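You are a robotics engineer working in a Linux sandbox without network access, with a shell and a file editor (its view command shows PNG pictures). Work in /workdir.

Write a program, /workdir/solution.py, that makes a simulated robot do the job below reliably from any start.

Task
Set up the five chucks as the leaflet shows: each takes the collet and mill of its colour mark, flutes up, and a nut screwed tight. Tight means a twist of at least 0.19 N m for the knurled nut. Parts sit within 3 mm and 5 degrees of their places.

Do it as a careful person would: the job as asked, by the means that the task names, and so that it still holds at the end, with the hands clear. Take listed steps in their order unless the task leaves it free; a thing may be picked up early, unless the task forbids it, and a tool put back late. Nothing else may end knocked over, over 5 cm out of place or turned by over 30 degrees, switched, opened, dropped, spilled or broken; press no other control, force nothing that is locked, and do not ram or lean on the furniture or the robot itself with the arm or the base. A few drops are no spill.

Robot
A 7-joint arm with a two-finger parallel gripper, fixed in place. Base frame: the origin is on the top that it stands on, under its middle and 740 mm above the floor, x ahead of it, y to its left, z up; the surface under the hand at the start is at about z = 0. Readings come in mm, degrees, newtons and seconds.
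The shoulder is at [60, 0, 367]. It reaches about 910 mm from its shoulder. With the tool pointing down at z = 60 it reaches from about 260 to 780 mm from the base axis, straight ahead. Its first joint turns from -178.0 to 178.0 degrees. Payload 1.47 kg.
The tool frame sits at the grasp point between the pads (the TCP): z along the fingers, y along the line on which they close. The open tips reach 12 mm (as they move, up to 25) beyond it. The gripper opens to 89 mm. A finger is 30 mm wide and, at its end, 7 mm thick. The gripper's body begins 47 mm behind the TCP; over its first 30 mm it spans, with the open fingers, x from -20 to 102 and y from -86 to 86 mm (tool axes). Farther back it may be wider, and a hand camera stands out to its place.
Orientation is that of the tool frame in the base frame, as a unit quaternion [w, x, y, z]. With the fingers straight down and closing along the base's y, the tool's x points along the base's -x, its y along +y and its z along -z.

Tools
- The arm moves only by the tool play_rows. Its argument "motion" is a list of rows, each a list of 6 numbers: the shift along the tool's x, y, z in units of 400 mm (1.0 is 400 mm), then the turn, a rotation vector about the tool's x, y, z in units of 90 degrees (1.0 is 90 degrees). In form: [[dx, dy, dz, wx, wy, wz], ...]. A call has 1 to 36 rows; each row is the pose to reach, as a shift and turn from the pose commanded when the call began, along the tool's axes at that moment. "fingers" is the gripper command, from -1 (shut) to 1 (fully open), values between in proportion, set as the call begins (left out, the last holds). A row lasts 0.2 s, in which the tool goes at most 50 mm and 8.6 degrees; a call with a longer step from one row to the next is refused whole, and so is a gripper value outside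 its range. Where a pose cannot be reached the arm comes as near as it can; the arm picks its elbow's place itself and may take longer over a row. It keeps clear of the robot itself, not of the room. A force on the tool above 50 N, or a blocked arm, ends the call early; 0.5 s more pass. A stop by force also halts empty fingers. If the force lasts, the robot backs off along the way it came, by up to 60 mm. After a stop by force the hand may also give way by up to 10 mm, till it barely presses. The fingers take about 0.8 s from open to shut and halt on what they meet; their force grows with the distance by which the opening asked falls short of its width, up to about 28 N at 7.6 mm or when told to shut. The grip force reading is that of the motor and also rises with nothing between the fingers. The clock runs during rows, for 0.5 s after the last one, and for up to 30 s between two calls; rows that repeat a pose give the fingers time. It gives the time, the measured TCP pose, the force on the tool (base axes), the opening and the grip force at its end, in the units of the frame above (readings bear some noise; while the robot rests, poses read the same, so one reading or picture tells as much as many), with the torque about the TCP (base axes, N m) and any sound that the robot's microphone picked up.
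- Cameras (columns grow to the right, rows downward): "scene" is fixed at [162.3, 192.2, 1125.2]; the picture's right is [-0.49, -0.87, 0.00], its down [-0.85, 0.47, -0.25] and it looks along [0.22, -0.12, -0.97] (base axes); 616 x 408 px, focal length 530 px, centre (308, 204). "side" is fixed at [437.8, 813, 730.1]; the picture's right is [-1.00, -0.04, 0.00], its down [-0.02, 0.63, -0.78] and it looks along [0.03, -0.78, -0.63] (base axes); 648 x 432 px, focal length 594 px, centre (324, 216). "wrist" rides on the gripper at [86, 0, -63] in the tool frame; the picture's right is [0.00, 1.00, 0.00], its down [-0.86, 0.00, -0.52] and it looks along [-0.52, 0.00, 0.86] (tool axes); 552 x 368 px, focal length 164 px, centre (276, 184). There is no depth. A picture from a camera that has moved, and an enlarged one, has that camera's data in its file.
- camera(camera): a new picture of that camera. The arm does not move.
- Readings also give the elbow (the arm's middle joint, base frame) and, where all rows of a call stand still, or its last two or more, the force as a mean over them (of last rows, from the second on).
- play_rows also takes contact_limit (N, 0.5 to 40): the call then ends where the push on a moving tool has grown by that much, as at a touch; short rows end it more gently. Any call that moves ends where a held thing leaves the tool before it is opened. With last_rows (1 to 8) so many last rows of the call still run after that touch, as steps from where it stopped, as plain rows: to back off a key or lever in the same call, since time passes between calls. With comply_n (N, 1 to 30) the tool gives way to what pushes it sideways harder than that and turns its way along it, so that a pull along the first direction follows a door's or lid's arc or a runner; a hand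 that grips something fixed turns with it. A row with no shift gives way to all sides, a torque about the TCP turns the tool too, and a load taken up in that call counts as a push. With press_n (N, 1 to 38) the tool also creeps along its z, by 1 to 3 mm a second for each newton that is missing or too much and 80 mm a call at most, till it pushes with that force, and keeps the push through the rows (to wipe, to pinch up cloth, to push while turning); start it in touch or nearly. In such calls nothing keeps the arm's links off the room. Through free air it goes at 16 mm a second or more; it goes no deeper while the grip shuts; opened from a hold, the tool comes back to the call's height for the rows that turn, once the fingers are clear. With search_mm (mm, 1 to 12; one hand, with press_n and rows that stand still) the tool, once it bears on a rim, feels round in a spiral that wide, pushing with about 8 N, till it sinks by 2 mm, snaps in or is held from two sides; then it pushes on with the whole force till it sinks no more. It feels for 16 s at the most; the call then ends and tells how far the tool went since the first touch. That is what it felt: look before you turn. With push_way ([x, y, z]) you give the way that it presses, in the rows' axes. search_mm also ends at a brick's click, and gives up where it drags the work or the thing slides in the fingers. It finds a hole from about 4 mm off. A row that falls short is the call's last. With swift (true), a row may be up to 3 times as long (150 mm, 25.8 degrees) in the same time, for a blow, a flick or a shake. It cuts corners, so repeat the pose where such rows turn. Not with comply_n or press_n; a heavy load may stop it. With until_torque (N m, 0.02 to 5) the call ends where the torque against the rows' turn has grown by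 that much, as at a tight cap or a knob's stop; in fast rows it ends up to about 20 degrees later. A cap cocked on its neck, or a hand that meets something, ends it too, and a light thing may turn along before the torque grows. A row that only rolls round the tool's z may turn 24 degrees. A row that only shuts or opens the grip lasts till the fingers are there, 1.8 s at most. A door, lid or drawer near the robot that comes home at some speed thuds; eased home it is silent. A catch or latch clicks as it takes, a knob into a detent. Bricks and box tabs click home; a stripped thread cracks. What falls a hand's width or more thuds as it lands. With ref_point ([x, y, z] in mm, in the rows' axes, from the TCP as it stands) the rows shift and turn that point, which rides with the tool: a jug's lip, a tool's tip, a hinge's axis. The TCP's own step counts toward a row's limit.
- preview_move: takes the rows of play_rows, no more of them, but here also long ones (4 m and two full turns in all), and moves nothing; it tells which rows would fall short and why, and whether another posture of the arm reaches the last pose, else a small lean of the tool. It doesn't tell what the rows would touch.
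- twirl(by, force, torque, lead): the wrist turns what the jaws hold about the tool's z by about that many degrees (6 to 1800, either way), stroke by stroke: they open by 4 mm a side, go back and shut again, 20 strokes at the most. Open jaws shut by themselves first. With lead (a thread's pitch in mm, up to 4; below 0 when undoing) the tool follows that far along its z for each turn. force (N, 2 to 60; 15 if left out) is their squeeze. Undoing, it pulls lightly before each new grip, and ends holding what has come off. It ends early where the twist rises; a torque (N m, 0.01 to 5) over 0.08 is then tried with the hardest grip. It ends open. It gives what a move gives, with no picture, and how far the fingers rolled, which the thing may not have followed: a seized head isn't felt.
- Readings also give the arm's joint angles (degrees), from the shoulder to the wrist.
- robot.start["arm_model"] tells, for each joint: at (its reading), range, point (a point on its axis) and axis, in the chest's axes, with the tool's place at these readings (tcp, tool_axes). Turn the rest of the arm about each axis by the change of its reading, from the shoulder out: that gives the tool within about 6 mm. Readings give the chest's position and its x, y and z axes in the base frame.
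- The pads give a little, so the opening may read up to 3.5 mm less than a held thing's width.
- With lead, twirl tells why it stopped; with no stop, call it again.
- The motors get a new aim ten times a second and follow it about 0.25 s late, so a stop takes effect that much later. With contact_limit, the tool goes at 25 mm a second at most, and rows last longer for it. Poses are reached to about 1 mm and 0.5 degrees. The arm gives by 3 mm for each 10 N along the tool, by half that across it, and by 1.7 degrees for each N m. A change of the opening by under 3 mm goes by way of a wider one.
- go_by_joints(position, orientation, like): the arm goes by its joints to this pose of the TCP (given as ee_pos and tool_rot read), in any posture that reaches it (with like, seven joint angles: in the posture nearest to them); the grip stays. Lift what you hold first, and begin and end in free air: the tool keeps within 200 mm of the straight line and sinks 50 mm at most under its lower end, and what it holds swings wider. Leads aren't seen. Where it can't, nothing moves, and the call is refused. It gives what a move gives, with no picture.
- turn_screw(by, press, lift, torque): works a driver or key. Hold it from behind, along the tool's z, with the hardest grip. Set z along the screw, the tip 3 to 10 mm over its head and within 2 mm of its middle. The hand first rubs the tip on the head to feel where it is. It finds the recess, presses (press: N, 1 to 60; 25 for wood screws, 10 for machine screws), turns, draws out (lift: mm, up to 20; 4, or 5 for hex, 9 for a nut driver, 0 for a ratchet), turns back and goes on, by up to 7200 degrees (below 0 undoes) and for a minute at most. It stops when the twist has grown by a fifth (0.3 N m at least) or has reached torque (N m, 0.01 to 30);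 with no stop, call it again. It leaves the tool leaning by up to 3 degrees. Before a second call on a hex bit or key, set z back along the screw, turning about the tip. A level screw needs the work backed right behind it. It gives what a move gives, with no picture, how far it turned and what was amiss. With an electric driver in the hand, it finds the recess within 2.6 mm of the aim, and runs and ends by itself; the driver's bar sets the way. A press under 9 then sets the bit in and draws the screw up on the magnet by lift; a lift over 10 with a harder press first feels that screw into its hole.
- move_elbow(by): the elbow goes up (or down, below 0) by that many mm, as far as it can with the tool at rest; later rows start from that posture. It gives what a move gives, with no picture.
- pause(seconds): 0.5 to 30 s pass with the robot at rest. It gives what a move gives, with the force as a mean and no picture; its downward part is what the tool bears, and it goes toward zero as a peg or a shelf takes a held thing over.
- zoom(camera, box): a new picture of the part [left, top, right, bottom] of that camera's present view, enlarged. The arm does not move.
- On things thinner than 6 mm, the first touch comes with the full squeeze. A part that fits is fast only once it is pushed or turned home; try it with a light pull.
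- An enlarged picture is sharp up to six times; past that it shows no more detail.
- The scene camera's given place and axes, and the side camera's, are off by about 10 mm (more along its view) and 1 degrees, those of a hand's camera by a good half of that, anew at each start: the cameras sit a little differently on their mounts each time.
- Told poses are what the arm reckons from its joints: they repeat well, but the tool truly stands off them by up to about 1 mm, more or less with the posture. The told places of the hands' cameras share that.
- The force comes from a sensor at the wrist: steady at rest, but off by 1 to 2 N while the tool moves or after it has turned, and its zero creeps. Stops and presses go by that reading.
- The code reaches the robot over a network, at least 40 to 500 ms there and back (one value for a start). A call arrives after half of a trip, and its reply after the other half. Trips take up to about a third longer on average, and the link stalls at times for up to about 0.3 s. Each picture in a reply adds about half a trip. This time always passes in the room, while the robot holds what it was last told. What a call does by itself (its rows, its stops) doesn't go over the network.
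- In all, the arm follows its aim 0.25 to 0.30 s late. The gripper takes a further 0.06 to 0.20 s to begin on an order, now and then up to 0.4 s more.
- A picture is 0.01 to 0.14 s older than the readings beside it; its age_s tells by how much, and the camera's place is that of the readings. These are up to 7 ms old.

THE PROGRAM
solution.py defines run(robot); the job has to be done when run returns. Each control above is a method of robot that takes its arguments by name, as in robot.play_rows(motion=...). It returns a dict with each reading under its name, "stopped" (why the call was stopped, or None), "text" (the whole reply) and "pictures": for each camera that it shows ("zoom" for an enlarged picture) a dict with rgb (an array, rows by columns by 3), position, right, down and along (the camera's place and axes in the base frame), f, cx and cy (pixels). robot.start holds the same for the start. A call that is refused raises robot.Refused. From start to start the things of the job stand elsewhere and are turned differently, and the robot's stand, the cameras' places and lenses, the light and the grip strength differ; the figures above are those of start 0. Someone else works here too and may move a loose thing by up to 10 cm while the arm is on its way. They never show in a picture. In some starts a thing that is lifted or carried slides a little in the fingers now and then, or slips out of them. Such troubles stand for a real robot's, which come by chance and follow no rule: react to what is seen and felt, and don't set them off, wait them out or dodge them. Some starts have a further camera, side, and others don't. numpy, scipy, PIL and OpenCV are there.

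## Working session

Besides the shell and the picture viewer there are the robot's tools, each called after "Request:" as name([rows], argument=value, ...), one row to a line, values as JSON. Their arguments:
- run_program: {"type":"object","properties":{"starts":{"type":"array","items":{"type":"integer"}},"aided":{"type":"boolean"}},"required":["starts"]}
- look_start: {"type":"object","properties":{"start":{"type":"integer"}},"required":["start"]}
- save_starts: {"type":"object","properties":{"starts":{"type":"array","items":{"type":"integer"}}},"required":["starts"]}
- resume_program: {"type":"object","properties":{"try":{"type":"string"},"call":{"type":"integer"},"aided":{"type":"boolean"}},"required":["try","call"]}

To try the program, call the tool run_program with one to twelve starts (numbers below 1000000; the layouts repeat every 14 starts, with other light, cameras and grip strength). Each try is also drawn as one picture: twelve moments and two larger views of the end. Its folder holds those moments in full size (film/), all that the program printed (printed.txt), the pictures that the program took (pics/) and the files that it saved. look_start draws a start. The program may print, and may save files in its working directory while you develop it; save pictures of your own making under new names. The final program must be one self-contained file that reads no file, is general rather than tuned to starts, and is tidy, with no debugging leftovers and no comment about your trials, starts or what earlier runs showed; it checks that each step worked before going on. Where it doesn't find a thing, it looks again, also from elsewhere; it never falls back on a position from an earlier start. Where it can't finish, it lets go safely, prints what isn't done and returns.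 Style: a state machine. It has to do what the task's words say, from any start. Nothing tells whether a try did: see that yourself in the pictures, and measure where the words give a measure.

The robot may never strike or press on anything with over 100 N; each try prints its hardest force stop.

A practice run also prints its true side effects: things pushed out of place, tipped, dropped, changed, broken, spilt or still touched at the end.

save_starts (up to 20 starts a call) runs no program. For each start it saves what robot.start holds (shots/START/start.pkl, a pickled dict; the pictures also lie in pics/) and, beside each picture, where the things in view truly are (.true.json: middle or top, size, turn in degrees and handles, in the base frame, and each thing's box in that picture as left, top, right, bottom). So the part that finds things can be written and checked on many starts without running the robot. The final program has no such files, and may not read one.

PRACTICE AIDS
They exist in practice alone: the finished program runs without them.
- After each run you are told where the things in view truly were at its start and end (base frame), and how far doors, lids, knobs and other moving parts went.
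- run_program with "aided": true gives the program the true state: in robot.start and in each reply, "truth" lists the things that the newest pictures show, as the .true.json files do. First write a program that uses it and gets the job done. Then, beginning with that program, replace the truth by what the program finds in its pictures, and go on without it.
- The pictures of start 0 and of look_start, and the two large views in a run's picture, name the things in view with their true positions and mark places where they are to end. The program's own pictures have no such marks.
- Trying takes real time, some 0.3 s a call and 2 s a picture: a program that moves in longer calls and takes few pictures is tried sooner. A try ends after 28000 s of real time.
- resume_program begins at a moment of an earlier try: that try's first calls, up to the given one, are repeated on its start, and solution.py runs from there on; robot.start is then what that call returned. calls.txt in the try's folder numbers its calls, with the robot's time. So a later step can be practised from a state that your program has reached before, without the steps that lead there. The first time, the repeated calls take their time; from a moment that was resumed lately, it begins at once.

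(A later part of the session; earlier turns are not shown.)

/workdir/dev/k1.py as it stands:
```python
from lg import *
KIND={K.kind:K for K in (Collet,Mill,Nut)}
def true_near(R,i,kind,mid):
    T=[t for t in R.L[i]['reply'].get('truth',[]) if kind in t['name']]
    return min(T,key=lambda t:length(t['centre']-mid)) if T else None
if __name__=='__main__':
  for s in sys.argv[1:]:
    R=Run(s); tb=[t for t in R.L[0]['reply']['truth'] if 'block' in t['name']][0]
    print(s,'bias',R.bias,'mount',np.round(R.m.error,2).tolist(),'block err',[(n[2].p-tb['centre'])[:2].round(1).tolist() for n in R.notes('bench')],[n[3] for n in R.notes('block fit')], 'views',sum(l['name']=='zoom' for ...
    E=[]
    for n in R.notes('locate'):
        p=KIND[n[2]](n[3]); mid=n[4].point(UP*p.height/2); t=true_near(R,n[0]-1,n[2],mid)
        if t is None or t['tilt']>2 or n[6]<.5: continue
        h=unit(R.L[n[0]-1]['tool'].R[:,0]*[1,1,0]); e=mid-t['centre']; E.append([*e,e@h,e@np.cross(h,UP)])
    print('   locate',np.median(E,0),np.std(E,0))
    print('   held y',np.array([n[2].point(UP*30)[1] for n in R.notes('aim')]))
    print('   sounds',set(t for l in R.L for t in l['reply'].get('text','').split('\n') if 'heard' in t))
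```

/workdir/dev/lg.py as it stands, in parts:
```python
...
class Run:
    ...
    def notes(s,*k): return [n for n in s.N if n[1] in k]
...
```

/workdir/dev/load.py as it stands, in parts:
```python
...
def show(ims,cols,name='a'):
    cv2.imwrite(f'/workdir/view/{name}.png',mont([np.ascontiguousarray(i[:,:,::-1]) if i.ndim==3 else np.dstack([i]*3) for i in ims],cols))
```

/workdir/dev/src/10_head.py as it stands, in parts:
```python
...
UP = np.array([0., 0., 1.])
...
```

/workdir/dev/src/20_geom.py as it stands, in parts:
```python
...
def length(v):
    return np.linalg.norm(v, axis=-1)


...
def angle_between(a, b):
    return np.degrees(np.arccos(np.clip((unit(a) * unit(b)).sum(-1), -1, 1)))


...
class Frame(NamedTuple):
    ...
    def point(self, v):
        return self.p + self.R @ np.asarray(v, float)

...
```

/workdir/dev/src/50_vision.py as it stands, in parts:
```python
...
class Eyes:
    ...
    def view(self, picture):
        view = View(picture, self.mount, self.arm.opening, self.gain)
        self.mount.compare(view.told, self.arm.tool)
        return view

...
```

Request:
run_program(starts=[112,113,114,117,118,119], aided=true)

```text
start 112: the program ran to its end; ended at 2065 s after 1131 calls; force stops 0; side effects: none; picture: runs/012_start112/film.png
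truly, at the start (base frame, mm): chuck setting block middle [373.0, 6.0, 46.0], turned -133.0 degrees; red-topped collet middle [571.0, 28.0, 20.0], turned 145.0 degrees; red-banded mill middle [589.0, 302.0, 47.0], turned -135.0 degrees; yellow-topped collet middle [457.0, 303.0, 20.0], turned 76.0 degrees; yellow-banded mill middle [747.0, 144.0, 41.0], turned -135.0 degrees; green-topped collet middle [794.0, 211.0, 20.0], turned -36.0 degrees; green-banded mill middle [668.0, 223.0, 51.0], turned -135.0 degrees; blue-topped collet middle [790.0, -38.0, 20.0], turned -59.0 degrees; blue-banded mill middle [629.0, 262.0, 43.0], turned -135.0 degrees; white-topped collet middle [612.0, 166.0, 25.0], turned -135.0 degrees; white-banded mill middle [708.0, 183.0, 48.0], turned -135.0 degrees; knurled nut middle [168.0, 32.0, 11.0], turned -116.0 degrees; knurled nut middle [109.0, -218.0, 19.0], turned -135.0 degrees; knurled nut middle [195.0, -190.0, 19.0], turned -135.0 degrees; knurled nut middle [110.0, -354.0, 11.0], turned 79.0 degrees; knurled nut middle [377.0, -386.0, 11.0], turned -98.0 degrees
truly, at the end (base frame, mm): chuck setting block middle [373.0, 6.0, 46.0], turned -133.0 degrees; red-topped collet middle [486.0, 125.0, 82.0], turned -175.0 degrees; red-banded mill middle [486.0, 125.0, 104.0], turned 119.0 degrees; yellow-topped collet middle [430.0, 66.0, 82.0], turned 44.0 degrees; yellow-banded mill middle [782.0, 156.0, 33.0], turned 100.0 degrees; green-topped collet middle [374.0, 6.0, 82.0], turned 46.0 degrees; green-banded mill middle [374.0, 6.0, 108.0], turned -158.0 degrees; blue-topped collet middle [317.0, -54.0, 82.0], turned -174.0 degrees; blue-banded mill middle [384.0, -43.0, 72.0], turned 176.0 degrees; white-topped collet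 middle [378.0, -224.0, 14.0], turned -75.0 degrees; white-banded mill middle [708.0, 183.0, 48.0], turned -135.0 degrees; knurled nut middle [168.0, 32.0, 11.0], turned -116.0 degrees; knurled nut middle [109.0, -218.0, 19.0], turned -135.0 degrees; knurled nut middle [373.0, 6.0, 92.0], turned 1.0 degrees; knurled nut middle [110.0, -354.0, 11.0], turned 79.0 degrees; knurled nut middle [485.0, 126.0, 92.0], turned 144.0 degrees
carry: the collet of the white chuck has left the fingers (on purpose)
carry: the collet of the green chuck has left the fingers (on purpose)
approach: the collet of the white chuck is not where it was
approach: the hand cannot get at the collet of the white chuck
approach: the hand cannot get at the collet of the white chuck
approach: the hand cannot get at the collet of the white chuck
approach: the hand cannot get at the collet of the white chuck
approach: the hand cannot get at the collet of the white chuck
approach: the hand cannot get at the collet of the white chuck
approach: the hand cannot get at the collet of the white chuck
carry: the mill of the red chuck has left the fingers (on purpose)
carry: the mill of the blue chuck has left the fingers (on purpose)
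carry: the mill of the yellow chuck has left the fingers (on purpose)
insert: the mill of the red chuck does not go home
insert: the mill of the red chuck does not go home
approach: the hand cannot get at the mill of the blue chuck
approach: the hand cannot get at the mill of the yellow chuck
approach: the hand cannot get at the mill of the blue chuck
approach: the hand cannot get at the mill of the yellow chuck
approach: the mill of the red chuck is not where it was
approach: the hand cannot get at the mill of the blue chuck
grasp: the fingers did not close on the mill of the yellow chuck
carry: the mill of the red chuck has left the fingers
approach: the hand cannot get at the mill of the blue chuck
approach: the hand cannot get at the mill of the yellow chuck
insert: the mill of the red chuck does not go home
approach: the hand cannot get at the mill of the blue chuck
approach: the hand cannot get at the mill of the yellow chuck
approach: the mill of the red chuck is not where it was
approach: the hand cannot get at the mill of the blue chuck
grasp: the fingers did not close on the mill of the yellow chuck
insert: the mill of the red chuck does not go home
approach: the hand cannot get at the mill of the blue chuck
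grasp: the fingers did not close on the mill of the yellow chuck
approach: the hand cannot get at the mill of the blue chuck
grasp: the fingers did not close on the mill of the yellow chuck
not done: the collet of the white chuck
not done: the mill of the yellow chuck
not done: the mill of the blue chuck
not done: the mill of the white chuck
not done: the nut of the yellow chuck
not done: the nut of the blue chuck
not done: the nut of the white chuck
calls 1132 wall 2909 cpu 408

start 113: the program ran to its end; ended at 2811 s after 1415 calls; force stops 0; side effects: none; picture: runs/012_start113/film.png
truly, at the start (base frame, mm): chuck setting block middle [359.0, -2.0, 46.0], turned -136.0 degrees; red-topped collet middle [519.0, 6.0, 20.0], turned 179.0 degrees; red-banded mill middle [589.0, 302.0, 47.0], turned -135.0 degrees; yellow-topped collet middle [578.0, 65.0, 20.0], turned -160.0 degrees; yellow-banded mill middle [747.0, 144.0, 41.0], turned -135.0 degrees; green-topped collet middle [291.0, 75.0, 20.0], turned 166.0 degrees; green-banded mill middle [668.0, 223.0, 51.0], turned -135.0 degrees; blue-topped collet middle [831.0, 108.0, 20.0], turned 60.0 degrees; blue-banded mill middle [629.0, 262.0, 43.0], turned -135.0 degrees; white-topped collet middle [414.0, 292.0, 20.0], turned 83.0 degrees; white-banded mill middle [708.0, 183.0, 48.0], turned -135.0 degrees; knurled nut middle [138.0, -152.0, 19.0], turned -135.0 degrees; knurled nut middle [111.0, -239.0, 19.0], turned -135.0 degrees; knurled nut middle [305.0, -278.0, 16.0], turned 45.0 degrees; knurled nut middle [48.0, -369.0, 11.0], turned 54.0 degrees; knurled nut middle [363.0, -396.0, 11.0], turned 116.0 degrees
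truly, at the end (base frame, mm): chuck setting block middle [359.0, -2.0, 46.0], turned -136.0 degrees; red-topped collet middle [576.0, 22.0, 14.0], turned -35.0 degrees; red-banded mill middle [589.0, 302.0, 47.0], turned -135.0 degrees; yellow-topped collet middle [418.0, 55.0, 82.0], turned 63.0 degrees; yellow-banded mill middle [419.0, 55.0, 98.0], turned 164.0 degrees; green-topped collet middle [360.0, -2.0, 82.0], turned 18.0 degrees; green-banded mill middle [360.0, -2.0, 108.0], turned -143.0 degrees; blue-topped collet middle [346.0, -131.0, 14.0], turned 57.0 degrees; blue-banded mill middle [628.0, 262.0, 43.0], turned -135.0 degrees; white-topped collet middle [243.0, -116.0, 82.0], turned 79.0 degrees; white-banded mill middle [149.0, -80.0, 11.0], turned -176.0 degrees; knurled nut middle [418.0, 55.0, 91.0], turned 112.0 degrees; knurled nut middle [111.0, -239.0, 19.0], turned -135.0 degrees; knurled nut middle [289.0, -448.0, 11.0], turned 156.0 degrees; knurled nut middle [48.0, -369.0, 11.0], turned 54.0 degrees; knurled nut middle [359.0, -2.0, 92.0], turned -102.0 degrees
carry: the collet of the red chuck has left the fingers (on purpose)
carry: the collet of the yellow chuck has left the fingers (on purpose)
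carry: the collet of the green chuck has left the fingers (on purpose)
carry: the collet of the blue chuck has left the fingers (on purpose)
carry: the collet of the yellow chuck has left the fingers
approach: the hand cannot get at the collet of the red chuck
approach: the collet of the blue chuck is not where it was
approach: the hand cannot get at the collet of the red chuck
approach: the collet of the blue chuck is not where it was
approach: the hand cannot get at the collet of the red chuck
approach: the collet of the blue chuck is not where it was
approach: the hand cannot get at the collet of the red chuck
approach: the collet of the blue chuck is not where it was
approach: the hand cannot get at the collet of the red chuck
approach: the collet of the blue chuck is not where it was
approach: the hand cannot get at the collet of the red chuck
approach: the collet of the blue chuck is not where it was
approach: the hand cannot get at the collet of the red chuck
approach: the collet of the blue chuck is not where it was
approach: the hand cannot get at the collet of the red chuck
approach: the collet of the blue chuck is not where it was
carry: the mill of the white chuck has left the fingers (on purpose)
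approach: the hand cannot get at the mill of the white chuck
approach: the hand cannot get at the mill of the white chuck
approach: the hand cannot get at the mill of the white chuck
approach: the hand cannot get at the mill of the white chuck
approach: the hand cannot get at the mill of the white chuck
approach: the hand cannot get at the mill of the white chuck
approach: the hand cannot get at the mill of the white chuck
approach: the hand cannot get at the mill of the white chuck
park: the nut of the yellow chuck has left the fingers (on purpose)
approach: the nut of the yellow chuck is not where it was
not done: the collet of the red chuck
not done: the collet of the blue chuck
not done: the mill of the red chuck
not done: the mill of the blue chuck
not done: the mill of the white chuck
not done: the nut of the red chuck
not done: the nut of the blue chuck
not done: the nut of the white chuck
calls 1416 wall 3590 cpu 609

start 114: the program ran to its end; ended at 1752 s after 1064 calls; force stops 0; side effects: none; picture: runs/012_start114/film.png
truly, at the start (base frame, mm): chuck setting block middle [370.0, -245.0, 46.0], turned -180.0 degrees; red-topped collet middle [501.0, -361.0, 20.0], turned 147.0 degrees; red-banded mill middle [717.0, -217.0, 47.0], turned -173.0 degrees; yellow-topped collet middle [430.0, -351.0, 20.0], turned -168.0 degrees; yellow-banded mill middle [746.0, -439.0, 41.0], turned -173.0 degrees; green-topped collet middle [507.0, -78.0, 20.0], turned -119.0 degrees; green-banded mill middle [731.0, -328.0, 51.0], turned -173.0 degrees; blue-topped collet middle [514.0, -138.0, 20.0], turned -168.0 degrees; blue-banded mill middle [724.0, -272.0, 43.0], turned -173.0 degrees; white-topped collet middle [731.0, -81.0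, 20.0], turned -127.0 degrees; white-banded mill middle [738.0, -383.0, 48.0], turned -173.0 degrees; knurled nut middle [266.0, -112.0, 11.0], turned 71.0 degrees; knurled nut middle [10.0, -247.0, 19.0], turned -180.0 degrees; knurled nut middle [109.0, -247.0, 19.0], turned 167.0 degrees; knurled nut middle [-102.0, -290.0, 11.0], turned -79.0 degrees; knurled nut middle [87.0, -429.0, 15.0], turned -157.0 degrees
truly, at the end (base frame, mm): chuck setting block middle [370.0, -245.0, 46.0], turned -180.0 degrees; red-topped collet middle [534.0, -245.0, 82.0], turned 151.0 degrees; red-banded mill middle [717.0, -216.0, 47.0], turned -173.0 degrees; yellow-topped collet middle [452.0, -245.0, 82.0], turned -171.0 degrees; yellow-banded mill middle [529.0, -200.0, 70.0], turned 173.0 degrees; green-topped collet middle [366.0, -247.0, 101.0], turned 62.0 degrees; green-banded mill middle [712.0, -326.0, 75.0], turned -163.0 degrees; blue-topped collet middle [288.0, -245.0, 82.0], turned 167.0 degrees; blue-banded mill middle [289.0, -245.0, 100.0], turned -42.0 degrees; white-topped collet middle [206.0, -245.0, 82.0], turned 154.0 degrees; white-banded mill middle [206.0, -245.0, 105.0], turned -69.0 degrees; knurled nut middle [288.0, -245.0, 92.0], turned 140.0 degrees; knurled nut middle [10.0, -247.0, 19.0], turned -180.0 degrees; knurled nut middle [206.0, -245.0, 92.0], turned -91.0 degrees; knurled nut middle [-102.0, -290.0, 11.0], turned -79.0 degrees; knurled nut middle [87.0, -429.0, 15.0], turned -157.0 degrees
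grasp: the fingers did not close on the collet of the green chuck
grasp: a move through free air ended early
carry: the collet of the red chuck has left the fingers (on purpose)
carry: the collet of the white chuck has left the fingers (on purpose)
carry: the collet of the green chuck has left the fingers (on purpose)
approach: the hand cannot get at the collet of the red chuck
verify: the collet of the green chuck does not sit right
approach: the hand cannot get at the collet of the red chuck
approach: the hand cannot get at the collet of the red chuck
approach: the hand cannot get at the collet of the red chuck
approach: the hand cannot get at the collet of the red chuck
approach: the hand cannot get at the collet of the red chuck
approach: the hand cannot get at the collet of the red chuck
approach: the hand cannot get at the collet of the red chuck
carry: the mill of the blue chuck has left the fingers (on purpose)
carry: the mill of the green chuck has left the fingers (on purpose)
carry: the mill of the white chuck has left the fingers (on purpose)
carry: the mill of the yellow chuck has left the fingers (on purpose)
approach: the hand cannot get at the mill of the green chuck
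insert: the mill of the blue chuck does not go home
approach: the hand cannot get at the mill of the green chuck
approach: the hand cannot get at the mill of the green chuck
approach: the hand cannot get at the mill of the yellow chuck
approach: the hand cannot get at the mill of the green chuck
approach: the hand cannot get at the mill of the yellow chuck
approach: the hand cannot get at the mill of the green chuck
approach: the hand cannot get at the mill of the yellow chuck
approach: the hand cannot get at the mill of the green chuck
approach: the hand cannot get at the mill of the yellow chuck
approach: the hand cannot get at the mill of the green chuck
approach: the hand cannot get at the mill of the yellow chuck
approach: the hand cannot get at the mill of the green chuck
approach: the hand cannot get at the mill of the yellow chuck
not done: the collet of the red chuck
not done: the mill of the red chuck
not done: the mill of the yellow chuck
not done: the mill of the green chuck
not done: the nut of the red chuck
not done: the nut of the yellow chuck
not done: the nut of the green chuck
calls 1065 wall 2487 cpu 377

start 117: the program ran to its end; ended at 1111 s after 580 calls; force stops 0; side effects: none; picture: runs/012_start117/film.png
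truly, at the start (base frame, mm): chuck setting block middle [348.0, 27.0, 46.0], turned 46.0 degrees; red-topped collet middle [451.0, -46.0, 20.0], turned 95.0 degrees; red-banded mill middle [595.0, 285.0, 47.0], turned -131.0 degrees; yellow-topped collet middle [297.0, 215.0, 20.0], turned 16.0 degrees; yellow-banded mill middle [764.0, 137.0, 41.0], turned -131.0 degrees; green-topped collet middle [868.0, 123.0, 20.0], turned -83.0 degrees; green-banded mill middle [680.0, 211.0, 51.0], turned -131.0 degrees; blue-topped collet middle [460.0, 324.0, 20.0], turned 136.0 degrees; blue-banded mill middle [638.0, 248.0, 43.0], turned -131.0 degrees; white-topped collet middle [627.0, 151.0, 25.0], turned -131.0 degrees; white-banded mill middle [722.0, 174.0, 48.0], turned -131.0 degrees; knurled nut middle [138.0, -152.0, 19.0], turned -135.0 degrees; knurled nut middle [111.0, -239.0, 19.0], turned -135.0 degrees; knurled nut middle [248.0, 156.0, 11.0], turned -56.0 degrees; knurled nut middle [135.0, -433.0, 11.0], turned 60.0 degrees; knurled nut middle [368.0, -410.0, 11.0], turned 120.0 degrees
truly, at the end (base frame, mm): chuck setting block middle [348.0, 27.0, 46.0], turned 46.0 degrees; red-topped collet middle [304.0, -96.0, 48.0], turned 128.0 degrees; red-banded mill middle [595.0, 285.0, 47.0], turned -131.0 degrees; yellow-topped collet middle [334.0, 74.0, 54.0], turned 5.0 degrees; yellow-banded mill middle [764.0, 137.0, 41.0], turned -131.0 degrees; green-topped collet middle [348.0, 27.0, 82.0], turned 22.0 degrees; green-banded mill middle [575.0, 139.0, 8.0], turned -131.0 degrees; blue-topped collet middle [404.0, 86.0, 82.0], turned 107.0 degrees; blue-banded mill middle [609.0, 182.0, 22.0], turned -96.0 degrees; white-topped collet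 middle [461.0, 145.0, 82.0], turned -138.0 degrees; white-banded mill middle [418.0, 147.0, 73.0], turned -17.0 degrees; knurled nut middle [138.0, -152.0, 19.0], turned -135.0 degrees; knurled nut middle [111.0, -239.0, 19.0], turned -135.0 degrees; knurled nut middle [248.0, 156.0, 11.0], turned -56.0 degrees; knurled nut middle [135.0, -433.0, 11.0], turned 60.0 degrees; knurled nut middle [368.0, -410.0, 11.0], turned 120.0 degrees
 get at the collet of the yellow chuck
approach: the hand cannot get at the collet of the red chuck
approach: the hand cannot get at the collet of the yellow chuck
approach: the hand cannot get at the collet of the red chuck
approach: the hand cannot get at the collet of the yellow chuck
approach: the hand cannot get at the collet of the red chuck
approach: the hand cannot get at the collet of the yellow chuck
approach: the hand cannot get at the collet of the red chuck
approach: the hand cannot get at the collet of the yellow chuck
approach: the hand cannot get at the collet of the red chuck
approach: the hand cannot get at the collet of the yellow chuck
carry: the mill of the blue chuck has left the fingers (on purpose)
carry: the mill of the green chuck has left the fingers (on purpose)
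carry: the mill of the white chuck has left the fingers (on purpose)
approach: the hand cannot get at the mill of the blue chuck
approach: the hand cannot get at the mill of the green chuck
approach: the hand cannot get at the mill of the white chuck
approach: the hand cannot get at the mill of the blue chuck
approach: the hand cannot get at the mill of the green chuck
approach: the hand cannot get at the mill of the white chuck
approach: the hand cannot get at the mill of the blue chuck
approach: the hand cannot get at the mill of the green chuck
approach: the hand cannot get at the mill of the white chuck
approach: the hand cannot get at the mill of the blue chuck
approach: the hand cannot get at the mill of the green chuck
approach: the hand cannot get at the mill of the white chuck
approach: the hand cannot get at the mill of the blue chuck
approach: the hand cannot get at the mill of the green chuck
approach: the hand cannot get at the mill of the white chuck
approach: the hand cannot get at the mill of the blue chuck
approach: the hand cannot get at the mill of the green chuck
approach: the hand cannot get at the mill of the white chuck
approach: the hand cannot get at the mill of the blue chuck
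not done: the collet of the red chuck
not done: the collet of the yellow chuck
not done: the mill of the red chuck
not done: the mill of the yellow chuck
not done: the mill of the green chuck
not done: the mill of the blue chuck
not done: the mill of the white chuck
not done: the nut of the red chuck
not done: the nut of the yellow chuck
not done: the nut of the green chuck
not done: the nut of the blue chuck
not done: the nut of the white chuck
calls 581 wall 1465 cpu 250

start 118: the program ran to its end; ended at 1884 s after 1015 calls; force stops 0; side effects: none; picture: runs/012_start118/film.png
truly, at the start (base frame, mm): chuck setting block middle [388.0, 61.0, 46.0], turned -134.0 degrees; red-topped collet middle [617.0, 144.0, 20.0], turned 122.0 degrees; red-banded mill middle [624.0, 337.0, 47.0], turned -135.0 degrees; yellow-topped collet middle [360.0, 256.0, 20.0], turned -47.0 degrees; yellow-banded mill middle [783.0, 179.0, 41.0], turned -135.0 degrees; green-topped collet middle [776.0, 62.0, 20.0], turned -60.0 degrees; green-banded mill middle [704.0, 258.0, 51.0], turned -135.0 degrees; blue-topped collet middle [517.0, 374.0, 20.0], turned 17.0 degrees; blue-banded mill middle [664.0, 298.0, 43.0], turned -135.0 degrees; white-topped collet middle [866.0, 100.0, 20.0], turned 35.0 degrees; white-banded mill middle [743.0, 219.0, 48.0], turned -135.0 degrees; knurled nut middle [364.0, -127.0, 11.0], turned -47.0 degrees; knurled nut middle [107.0, -199.0, 19.0], turned -140.0 degrees; knurled nut middle [187.0, -334.0, 17.0], turned -44.0 degrees; knurled nut middle [369.0, -304.0, 11.0], turned 53.0 degrees; knurled nut middle [250.0, -246.0, 19.0], turned -140.0 degrees
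truly, at the end (base frame, mm): chuck setting block middle [388.0, 61.0, 46.0], turned -134.0 degrees; red-topped collet middle [502.0, 180.0, 82.0], turned -134.0 degrees; red-banded mill middle [502.0, 180.0, 104.0], turned -122.0 degrees; yellow-topped collet middle [445.0, 120.0, 82.0], turned -64.0 degrees; yellow-banded mill middle [445.0, 120.0, 98.0], turned -135.0 degrees; green-topped collet middle [388.0, 61.0, 82.0], turned -79.0 degrees; green-banded mill middle [513.0, 115.0, 80.0], turned -158.0 degrees; blue-topped collet middle [515.0, 84.0, 14.0], turned -58.0 degrees; blue-banded mill middle [664.0, 298.0, 43.0], turned -135.0 degrees; white-topped collet middle [274.0, -56.0, 82.0], turned 136.0 degrees; white-banded mill middle [259.0, -134.0, 7.0], turned -101.0 degrees; knurled nut middle [364.0, -127.0, 11.0], turned -47.0 degrees; knurled nut middle [132.0, -303.0, 16.0], turned -125.0 degrees; knurled nut middle [187.0, -334.0, 17.0], turned -44.0 degrees; knurled nut middle [502.0, 179.0, 92.0], turned -148.0 degrees; knurled nut middle [445.0, 120.0, 92.0], turned 34.0 degrees
carry: the collet of the red chuck has left the fingers (on purpose)
carry: the collet of the blue chuck has left the fingers (on purpose)
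approach: the hand cannot get at the collet of the blue chuck
approach: the hand cannot get at the collet of the blue chuck
approach: the hand cannot get at the collet of the blue chuck
approach: the hand cannot get at the collet of the blue chuck
approach: the hand cannot get at the collet of the blue chuck
approach: the hand cannot get at the collet of the blue chuck
approach: the hand cannot get at the collet of the blue chuck
approach: the hand cannot get at the collet of the blue chuck
carry: the mill of the red chuck has left the fingers (on purpose)
carry: the mill of the green chuck has left the fingers (on purpose)
carry: the mill of the white chuck has left the fingers (on purpose)
approach: the hand cannot get at the mill of the white chuck
approach: the hand cannot get at the mill of the green chuck
approach: the hand cannot get at the mill of the white chuck
approach: the hand cannot get at the mill of the green chuck
approach: the hand cannot get at the mill of the white chuck
approach: the hand cannot get at the mill of the green chuck
approach: the hand cannot get at the mill of the white chuck
approach: the hand cannot get at the mill of the green chuck
approach: the hand cannot get at the mill of the white chuck
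approach: the hand cannot get at the mill of the green chuck
approach: the hand cannot get at the mill of the white chuck
approach: the hand cannot get at the mill of the green chuck
approach: the hand cannot get at the mill of the white chuck
approach: the hand cannot get at the mill of the green chuck
approach: the hand cannot get at the mill of the white chuck
approach: the hand cannot get at the mill of the green chuck
park: the nut of the yellow chuck has left the fingers (on purpose)
not done: the collet of the blue chuck
not done: the mill of the green chuck
not done: the mill of the blue chuck
not done: the mill of the white chuck
not done: the nut of the green chuck
not done: the nut of the blue chuck
not done: the nut of the white chuck
calls 1016 wall 2612 cpu 367

start 119: the program ran to its end; ended at 1222 s after 701 calls; force stops 0; side effects: none; picture: runs/012_start119/film.png
truly, at the start (base frame, mm): chuck setting block middle [400.0, 53.0, 46.0], turned -135.0 degrees; red-topped collet middle [434.0, 334.0, 20.0], turned 102.0 degrees; red-banded mill middle [624.0, 337.0, 47.0], turned -135.0 degrees; yellow-topped collet middle [390.0, 213.0, 20.0], turned -68.0 degrees; yellow-banded mill middle [783.0, 179.0, 41.0], turned -135.0 degrees; green-topped collet middle [467.0, -48.0, 20.0], turned 124.0 degrees; green-banded mill middle [704.0, 258.0, 51.0], turned -135.0 degrees; blue-topped collet middle [597.0, 78.0, 20.0], turned -142.0 degrees; blue-banded mill middle [664.0, 298.0, 43.0], turned -135.0 degrees; white-topped collet middle [827.0, 269.0, 20.0], turned -25.0 degrees; white-banded mill middle [743.0, 219.0, 48.0], turned -135.0 degrees; knurled nut middle [174.0, -113.0, 19.0], turned -135.0 degrees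; knurled nut middle [407.0, -321.0, 11.0], turned -128.0 degrees; knurled nut middle [275.0, 100.0, 11.0], turned 77.0 degrees; knurled nut middle [44.0, -297.0, 11.0], turned -121.0 degrees; knurled nut middle [279.0, -305.0, 18.0], turned -131.0 degrees
truly, at the end (base frame, mm): chuck setting block middle [399.0, 53.0, 46.0], turned -135.0 degrees; red-topped collet middle [516.0, 169.0, 82.0], turned 78.0 degrees; red-banded mill middle [595.0, 195.0, 6.0], turned 45.0 degrees; yellow-topped collet middle [457.0, 111.0, 82.0], turned -82.0 degrees; yellow-banded mill middle [457.0, 111.0, 98.0], turned -135.0 degrees; green-topped collet middle [400.0, 53.0, 82.0], turned 132.0 degrees; green-banded mill middle [626.0, 176.0, 63.0], turned 180.0 degrees; blue-topped collet middle [342.0, -5.0, 82.0], turned -111.0 degrees; blue-banded mill middle [342.0, -5.0, 100.0], turned 159.0 degrees; white-topped collet middle [283.0, -63.0, 82.0], turned 64.0 degrees; white-banded mill middle [618.0, 89.0, 7.0], turned -131.0 degrees; knurled nut middle [342.0, -5.0, 92.0], turned -7.0 degrees; knurled nut middle [457.0, 111.0, 92.0], turned 102.0 degrees; knurled nut middle [275.0, 100.0, 11.0], turned 77.0 degrees; knurled nut middle [44.0, -297.0, 11.0], turned -121.0 degrees; knurled nut middle [279.0, -305.0, 18.0], turned -131.0 degrees
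grasp: the fingers did not close on the collet of the green chuck
carry: a move by the joints ended early
carry: a move by the joints ended early
carry: the mill of the blue chuck has left the fingers (on purpose)
carry: the mill of the green chuck has left the fingers (on purpose)
carry: the mill of the white chuck has left the fingers (on purpose)
approach: the hand cannot get at the mill of the white chuck
approach: the hand cannot get at the mill of the red chuck
approach: the hand cannot get at the mill of the green chuck
approach: the hand cannot get at the mill of the white chuck
approach: the hand cannot get at the mill of the red chuck
approach: the hand cannot get at the mill of the green chuck
approach: the hand cannot get at the mill of the white chuck
approach: the hand cannot get at the mill of the red chuck
approach: the hand cannot get at the mill of the green chuck
approach: the hand cannot get at the mill of the white chuck
approach: the hand cannot get at the mill of the red chuck
approach: the hand cannot get at the mill of the green chuck
approach: the hand cannot get at the mill of the white chuck
approach: the hand cannot get at the mill of the red chuck
approach: the hand cannot get at the mill of the green chuck
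approach: the hand cannot get at the mill of the white chuck
approach: the hand cannot get at the mill of the red chuck
approach: the hand cannot get at the mill of the green chuck
approach: the hand cannot get at the mill of the white chuck
approach: the hand cannot get at the mill of the red chuck
approach: the hand cannot get at the mill of the green chuck
approach: the hand cannot get at the mill of the white chuck
approach: the hand cannot get at the mill of the red chuck
approach: the hand cannot get at the mill of the green chuck
not done: the mill of the red chuck
not done: the mill of the green chuck
not done: the mill of the white chuck
not done: the nut of the red chuck
not done: the nut of the green chuck
not done: the nut of the white chuck
calls 702 wall 1826 cpu 216
```

```bash
cd /workdir/dev; cat > d1.py <<'E'
from k1 import *
def tframe(t,p):
    return t
def landings(R):
    out=[]
    ev=[n for n in R.notes('trouble') if 'left the fingers' in n[3] or 'ended early' in n[3]]
    for n in ev:
        st=[m for m in R.notes('state') if m[0]<=n[0] and m[2] in('CARRY','PARK','GRASP','INSERT')][-1]; w=st[3].split(); kind,col=w[0],w[3]
        f=[m for m in R.notes('found') if m[0]>n[0]]
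        nxt=[m for m in R.notes('state') if m[0]>n[0] and m[2]=='CHOOSE']
        if not nxt or not f: continue
        f=([m for m in f if m[0]<=nxt[0][0]] or f[:1])[-1]
        T={}
        for i in range(n[0]+1,f[0]):
            for t in R.L[i]['reply'].get('truth',[]):
                if R.L[i]['reply']['pictures']: T[(t['name'],)+(tuple(np.round(np.array(t['centre'])/15)) if 'nut' in t['name'] else ())]=t
        fr=[x[2] for x in f[2] if x[0]==kind and x[1]==col][0]
        c=[t for t in T.values() if kind in t['name'] and (kind=='nut' or col in t['name'].split('-')[0])]
        if kind=='nut' and fr: c=[min(c,key=lambda t:length(fr.p-t['centre']))]
        out.append(dict(i=n[0],j=f[0],kind=kind,col=col,t=c[0] if c else None,fr=fr,real='purpose' not in n[3],T=list(T.values()),tool=R.L[n[0]-1]['tool']))
    return out
if __name__=='__main__':
  for s in sys.argv[1:]:
    R=Run(s)
    for d in landings(R):
        p=KIND[d['kind']](d['col']); t=d['t']; fr=d['fr']
        print(s[-3:],d['i'],'R' if d['real'] else ' ',d['kind'],d['col'],'from z%d'%d['tool'].p[2],t and (np.round(t['centre']).astype(int).tolist(),t['tilt']),'| err',fr and t and (fr.point(UP*p.height/2)-t['centre']).round(1).tolist(),fr and round(angle_between(fr.z,UP)))
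    if s==sys.argv[1]: print(t)
E
python d1.py 012_112 012_113 012_114 012_117 012_118 012_119
```

```text
112 109   collet white from z254 ([378, -224, 14], 82) | err [111.2, -166.1, 11.8] 7
112 195   collet green from z172 ([373, 6, 82], 0) | err [0.4, -0.2, 0.0] 0
112 322   mill red from z198 ([521, 239, 23], 90) | err [-0.7, -0.8, -1.6] 77
112 396   mill blue from z219 ([384, -44, 72], 0) | err [-77.5, 39.5, -43.2] 80
112 502   mill yellow from z209 ([782, 156, 33], 90) | err [-0.4, 0.2, 3.1] 103
112 737 R mill red from z117 ([384, 384, 6], 90) | err [1.0, -0.8, -1.5] 82
{'name': 'red-banded mill', 'centre': [384.0, 384.0, 6.0], 'size': [12.0, 12.0, 83.0], 'yaw': -134.0, 'tilt': 90, 'foot_top_z': [-2.0, 14.0]}
113 98   collet red from z163 ([570, 38, 14], 82) | err [-31.2, -4.4, 3.2] 88
113 162   collet yellow from z157 ([573, 99, 14], 82) | err [17.3, 19.3, -4.8] 82
113 230   collet green from z162 ([313, 76, 20], 0) | err [-3.1, -0.3, 1.9] 9
113 308   collet blue from z156 ([346, -131, 14], 82) | err [22.1, -11.1, 3.3] 86
113 388 R collet yellow from z116 ([568, 98, 14], 82) | err [20.4, 12.8, -7.1] 78
113 1049   mill white from z210 ([149, -80, 11], 96) | err [569.0, 45.1, 32.0] 0
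113 1158   nut yellow from z77 ([138, -152, 19], 0) | err [-1.1, 1.9, 3.3] 0
114 95 R collet yellow from z130 ([430, -350, 20], 0) | err [0.1, 1.1, 0.3] 0
114 164   collet red from z169 ([534, -245, 82], 0) | err [-4.4, 52.8, -40.3] 76
114 233   collet white from z196 ([452, -367, 14], 82) | err [-0.0, -0.2, 1.0] 82
114 308   collet green from z140 ([550, -25, 14], 82) | err [-2.8, 25.9, 0.3] 83
114 534   mill blue from z205 ([638, -303, 22], 90) | err [-0.9, 0.3, -1.0] 83
114 595   mill green from z199 ([712, -326, 75], 0) | err [0.4, -0.2, -4.4] 11
114 660   mill white from z206 ([206, -245, 105], 0) | err [0.1, -1.2, 0.0] 0
114 734   mill yellow from z209 ([529, -200, 70], 0) | err None None
117 70   collet red from z173 ([304, -96, 48], 82) | err [-0.1, -1.2, -0.3] 84
117 172   collet yellow from z185 ([334, 74, 54], 0) | err [309.5, 294.3, -38.0] 15
117 346   mill blue from z214 ([609, 182, 22], 90) | err [0.9, -0.5, -1.1] 96
117 414   mill green from z240 ([575, 139, 8], 90) | err [-0.1, -1.1, -1.2] 93
117 486   mill white from z197 ([418, 147, 73], 144) | err [-272.7, -265.7, -66.0] 90
118 93   collet red from z223 ([655, 87, 14], 82) | err [-0.2, -0.4, 0.2] 83
118 157   collet blue from z160 ([515, 84, 14], 82) | err [25.5, 16.5, 4.1] 101
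118 305   mill red from z193 ([617, 327, 71], 0) | err None None
118 616   mill green from z227 ([513, 115, 80], 0) | err [-172.7, -38.6, -40.4] 93
118 711   mill white from z203 ([259, -134, 7], 90) | err [31.1, -116.4, -0.0] 91
118 914   nut yellow from z108 ([250, -246, 19], 0) | err [-0.2, -0.5, 0.1] 0
119 120 R collet blue from z173 ([502, 36, 20], 0) | err [0.5, -0.3, 0.7] 0
119 242 R mill red from z204 ([595, 195, 6], 90) | err [0.3, 0.1, -0.5] 84
119 305   mill blue from z200 ([660, 289, 67], 0) | err [-0.3, 2.7, -7.9] 0
119 373   mill green from z230 ([626, 176, 63], 0) | err [-1.0, 1.1, 1.5] 0
119 448   mill white from z249 ([618, 89, 7], 90) | err [-9.0, 3.7, 0.9] 95
```

```bash
cd /workdir/dev; cat > d2.py <<'E'
from d1 import *
ims=[]
for s,i in (('012_112',322),('012_112',502),('012_113',308),('012_113',162),('012_117',346),('012_117',414),('012_119',448),('012_117',70)):
    R=Run(s); d=[d for d in landings(R) if d['i']==i][0]
    n=[n for n in R.notes('examine') if d['i']<n[0]<=d['j'] and n[2:4]==[d['kind'],d['col']]][-1]
    zs=[k for k in range(n[0]) if R.L[k]['name']=='zoom'][-2:]
    for k in zs: ims.append(R.view(k).rgb.clip(0,255).astype(np.uint8)[30:-30,76:-76])
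show(ims,4)
E
python d2.py
```

```text
(no output)
```

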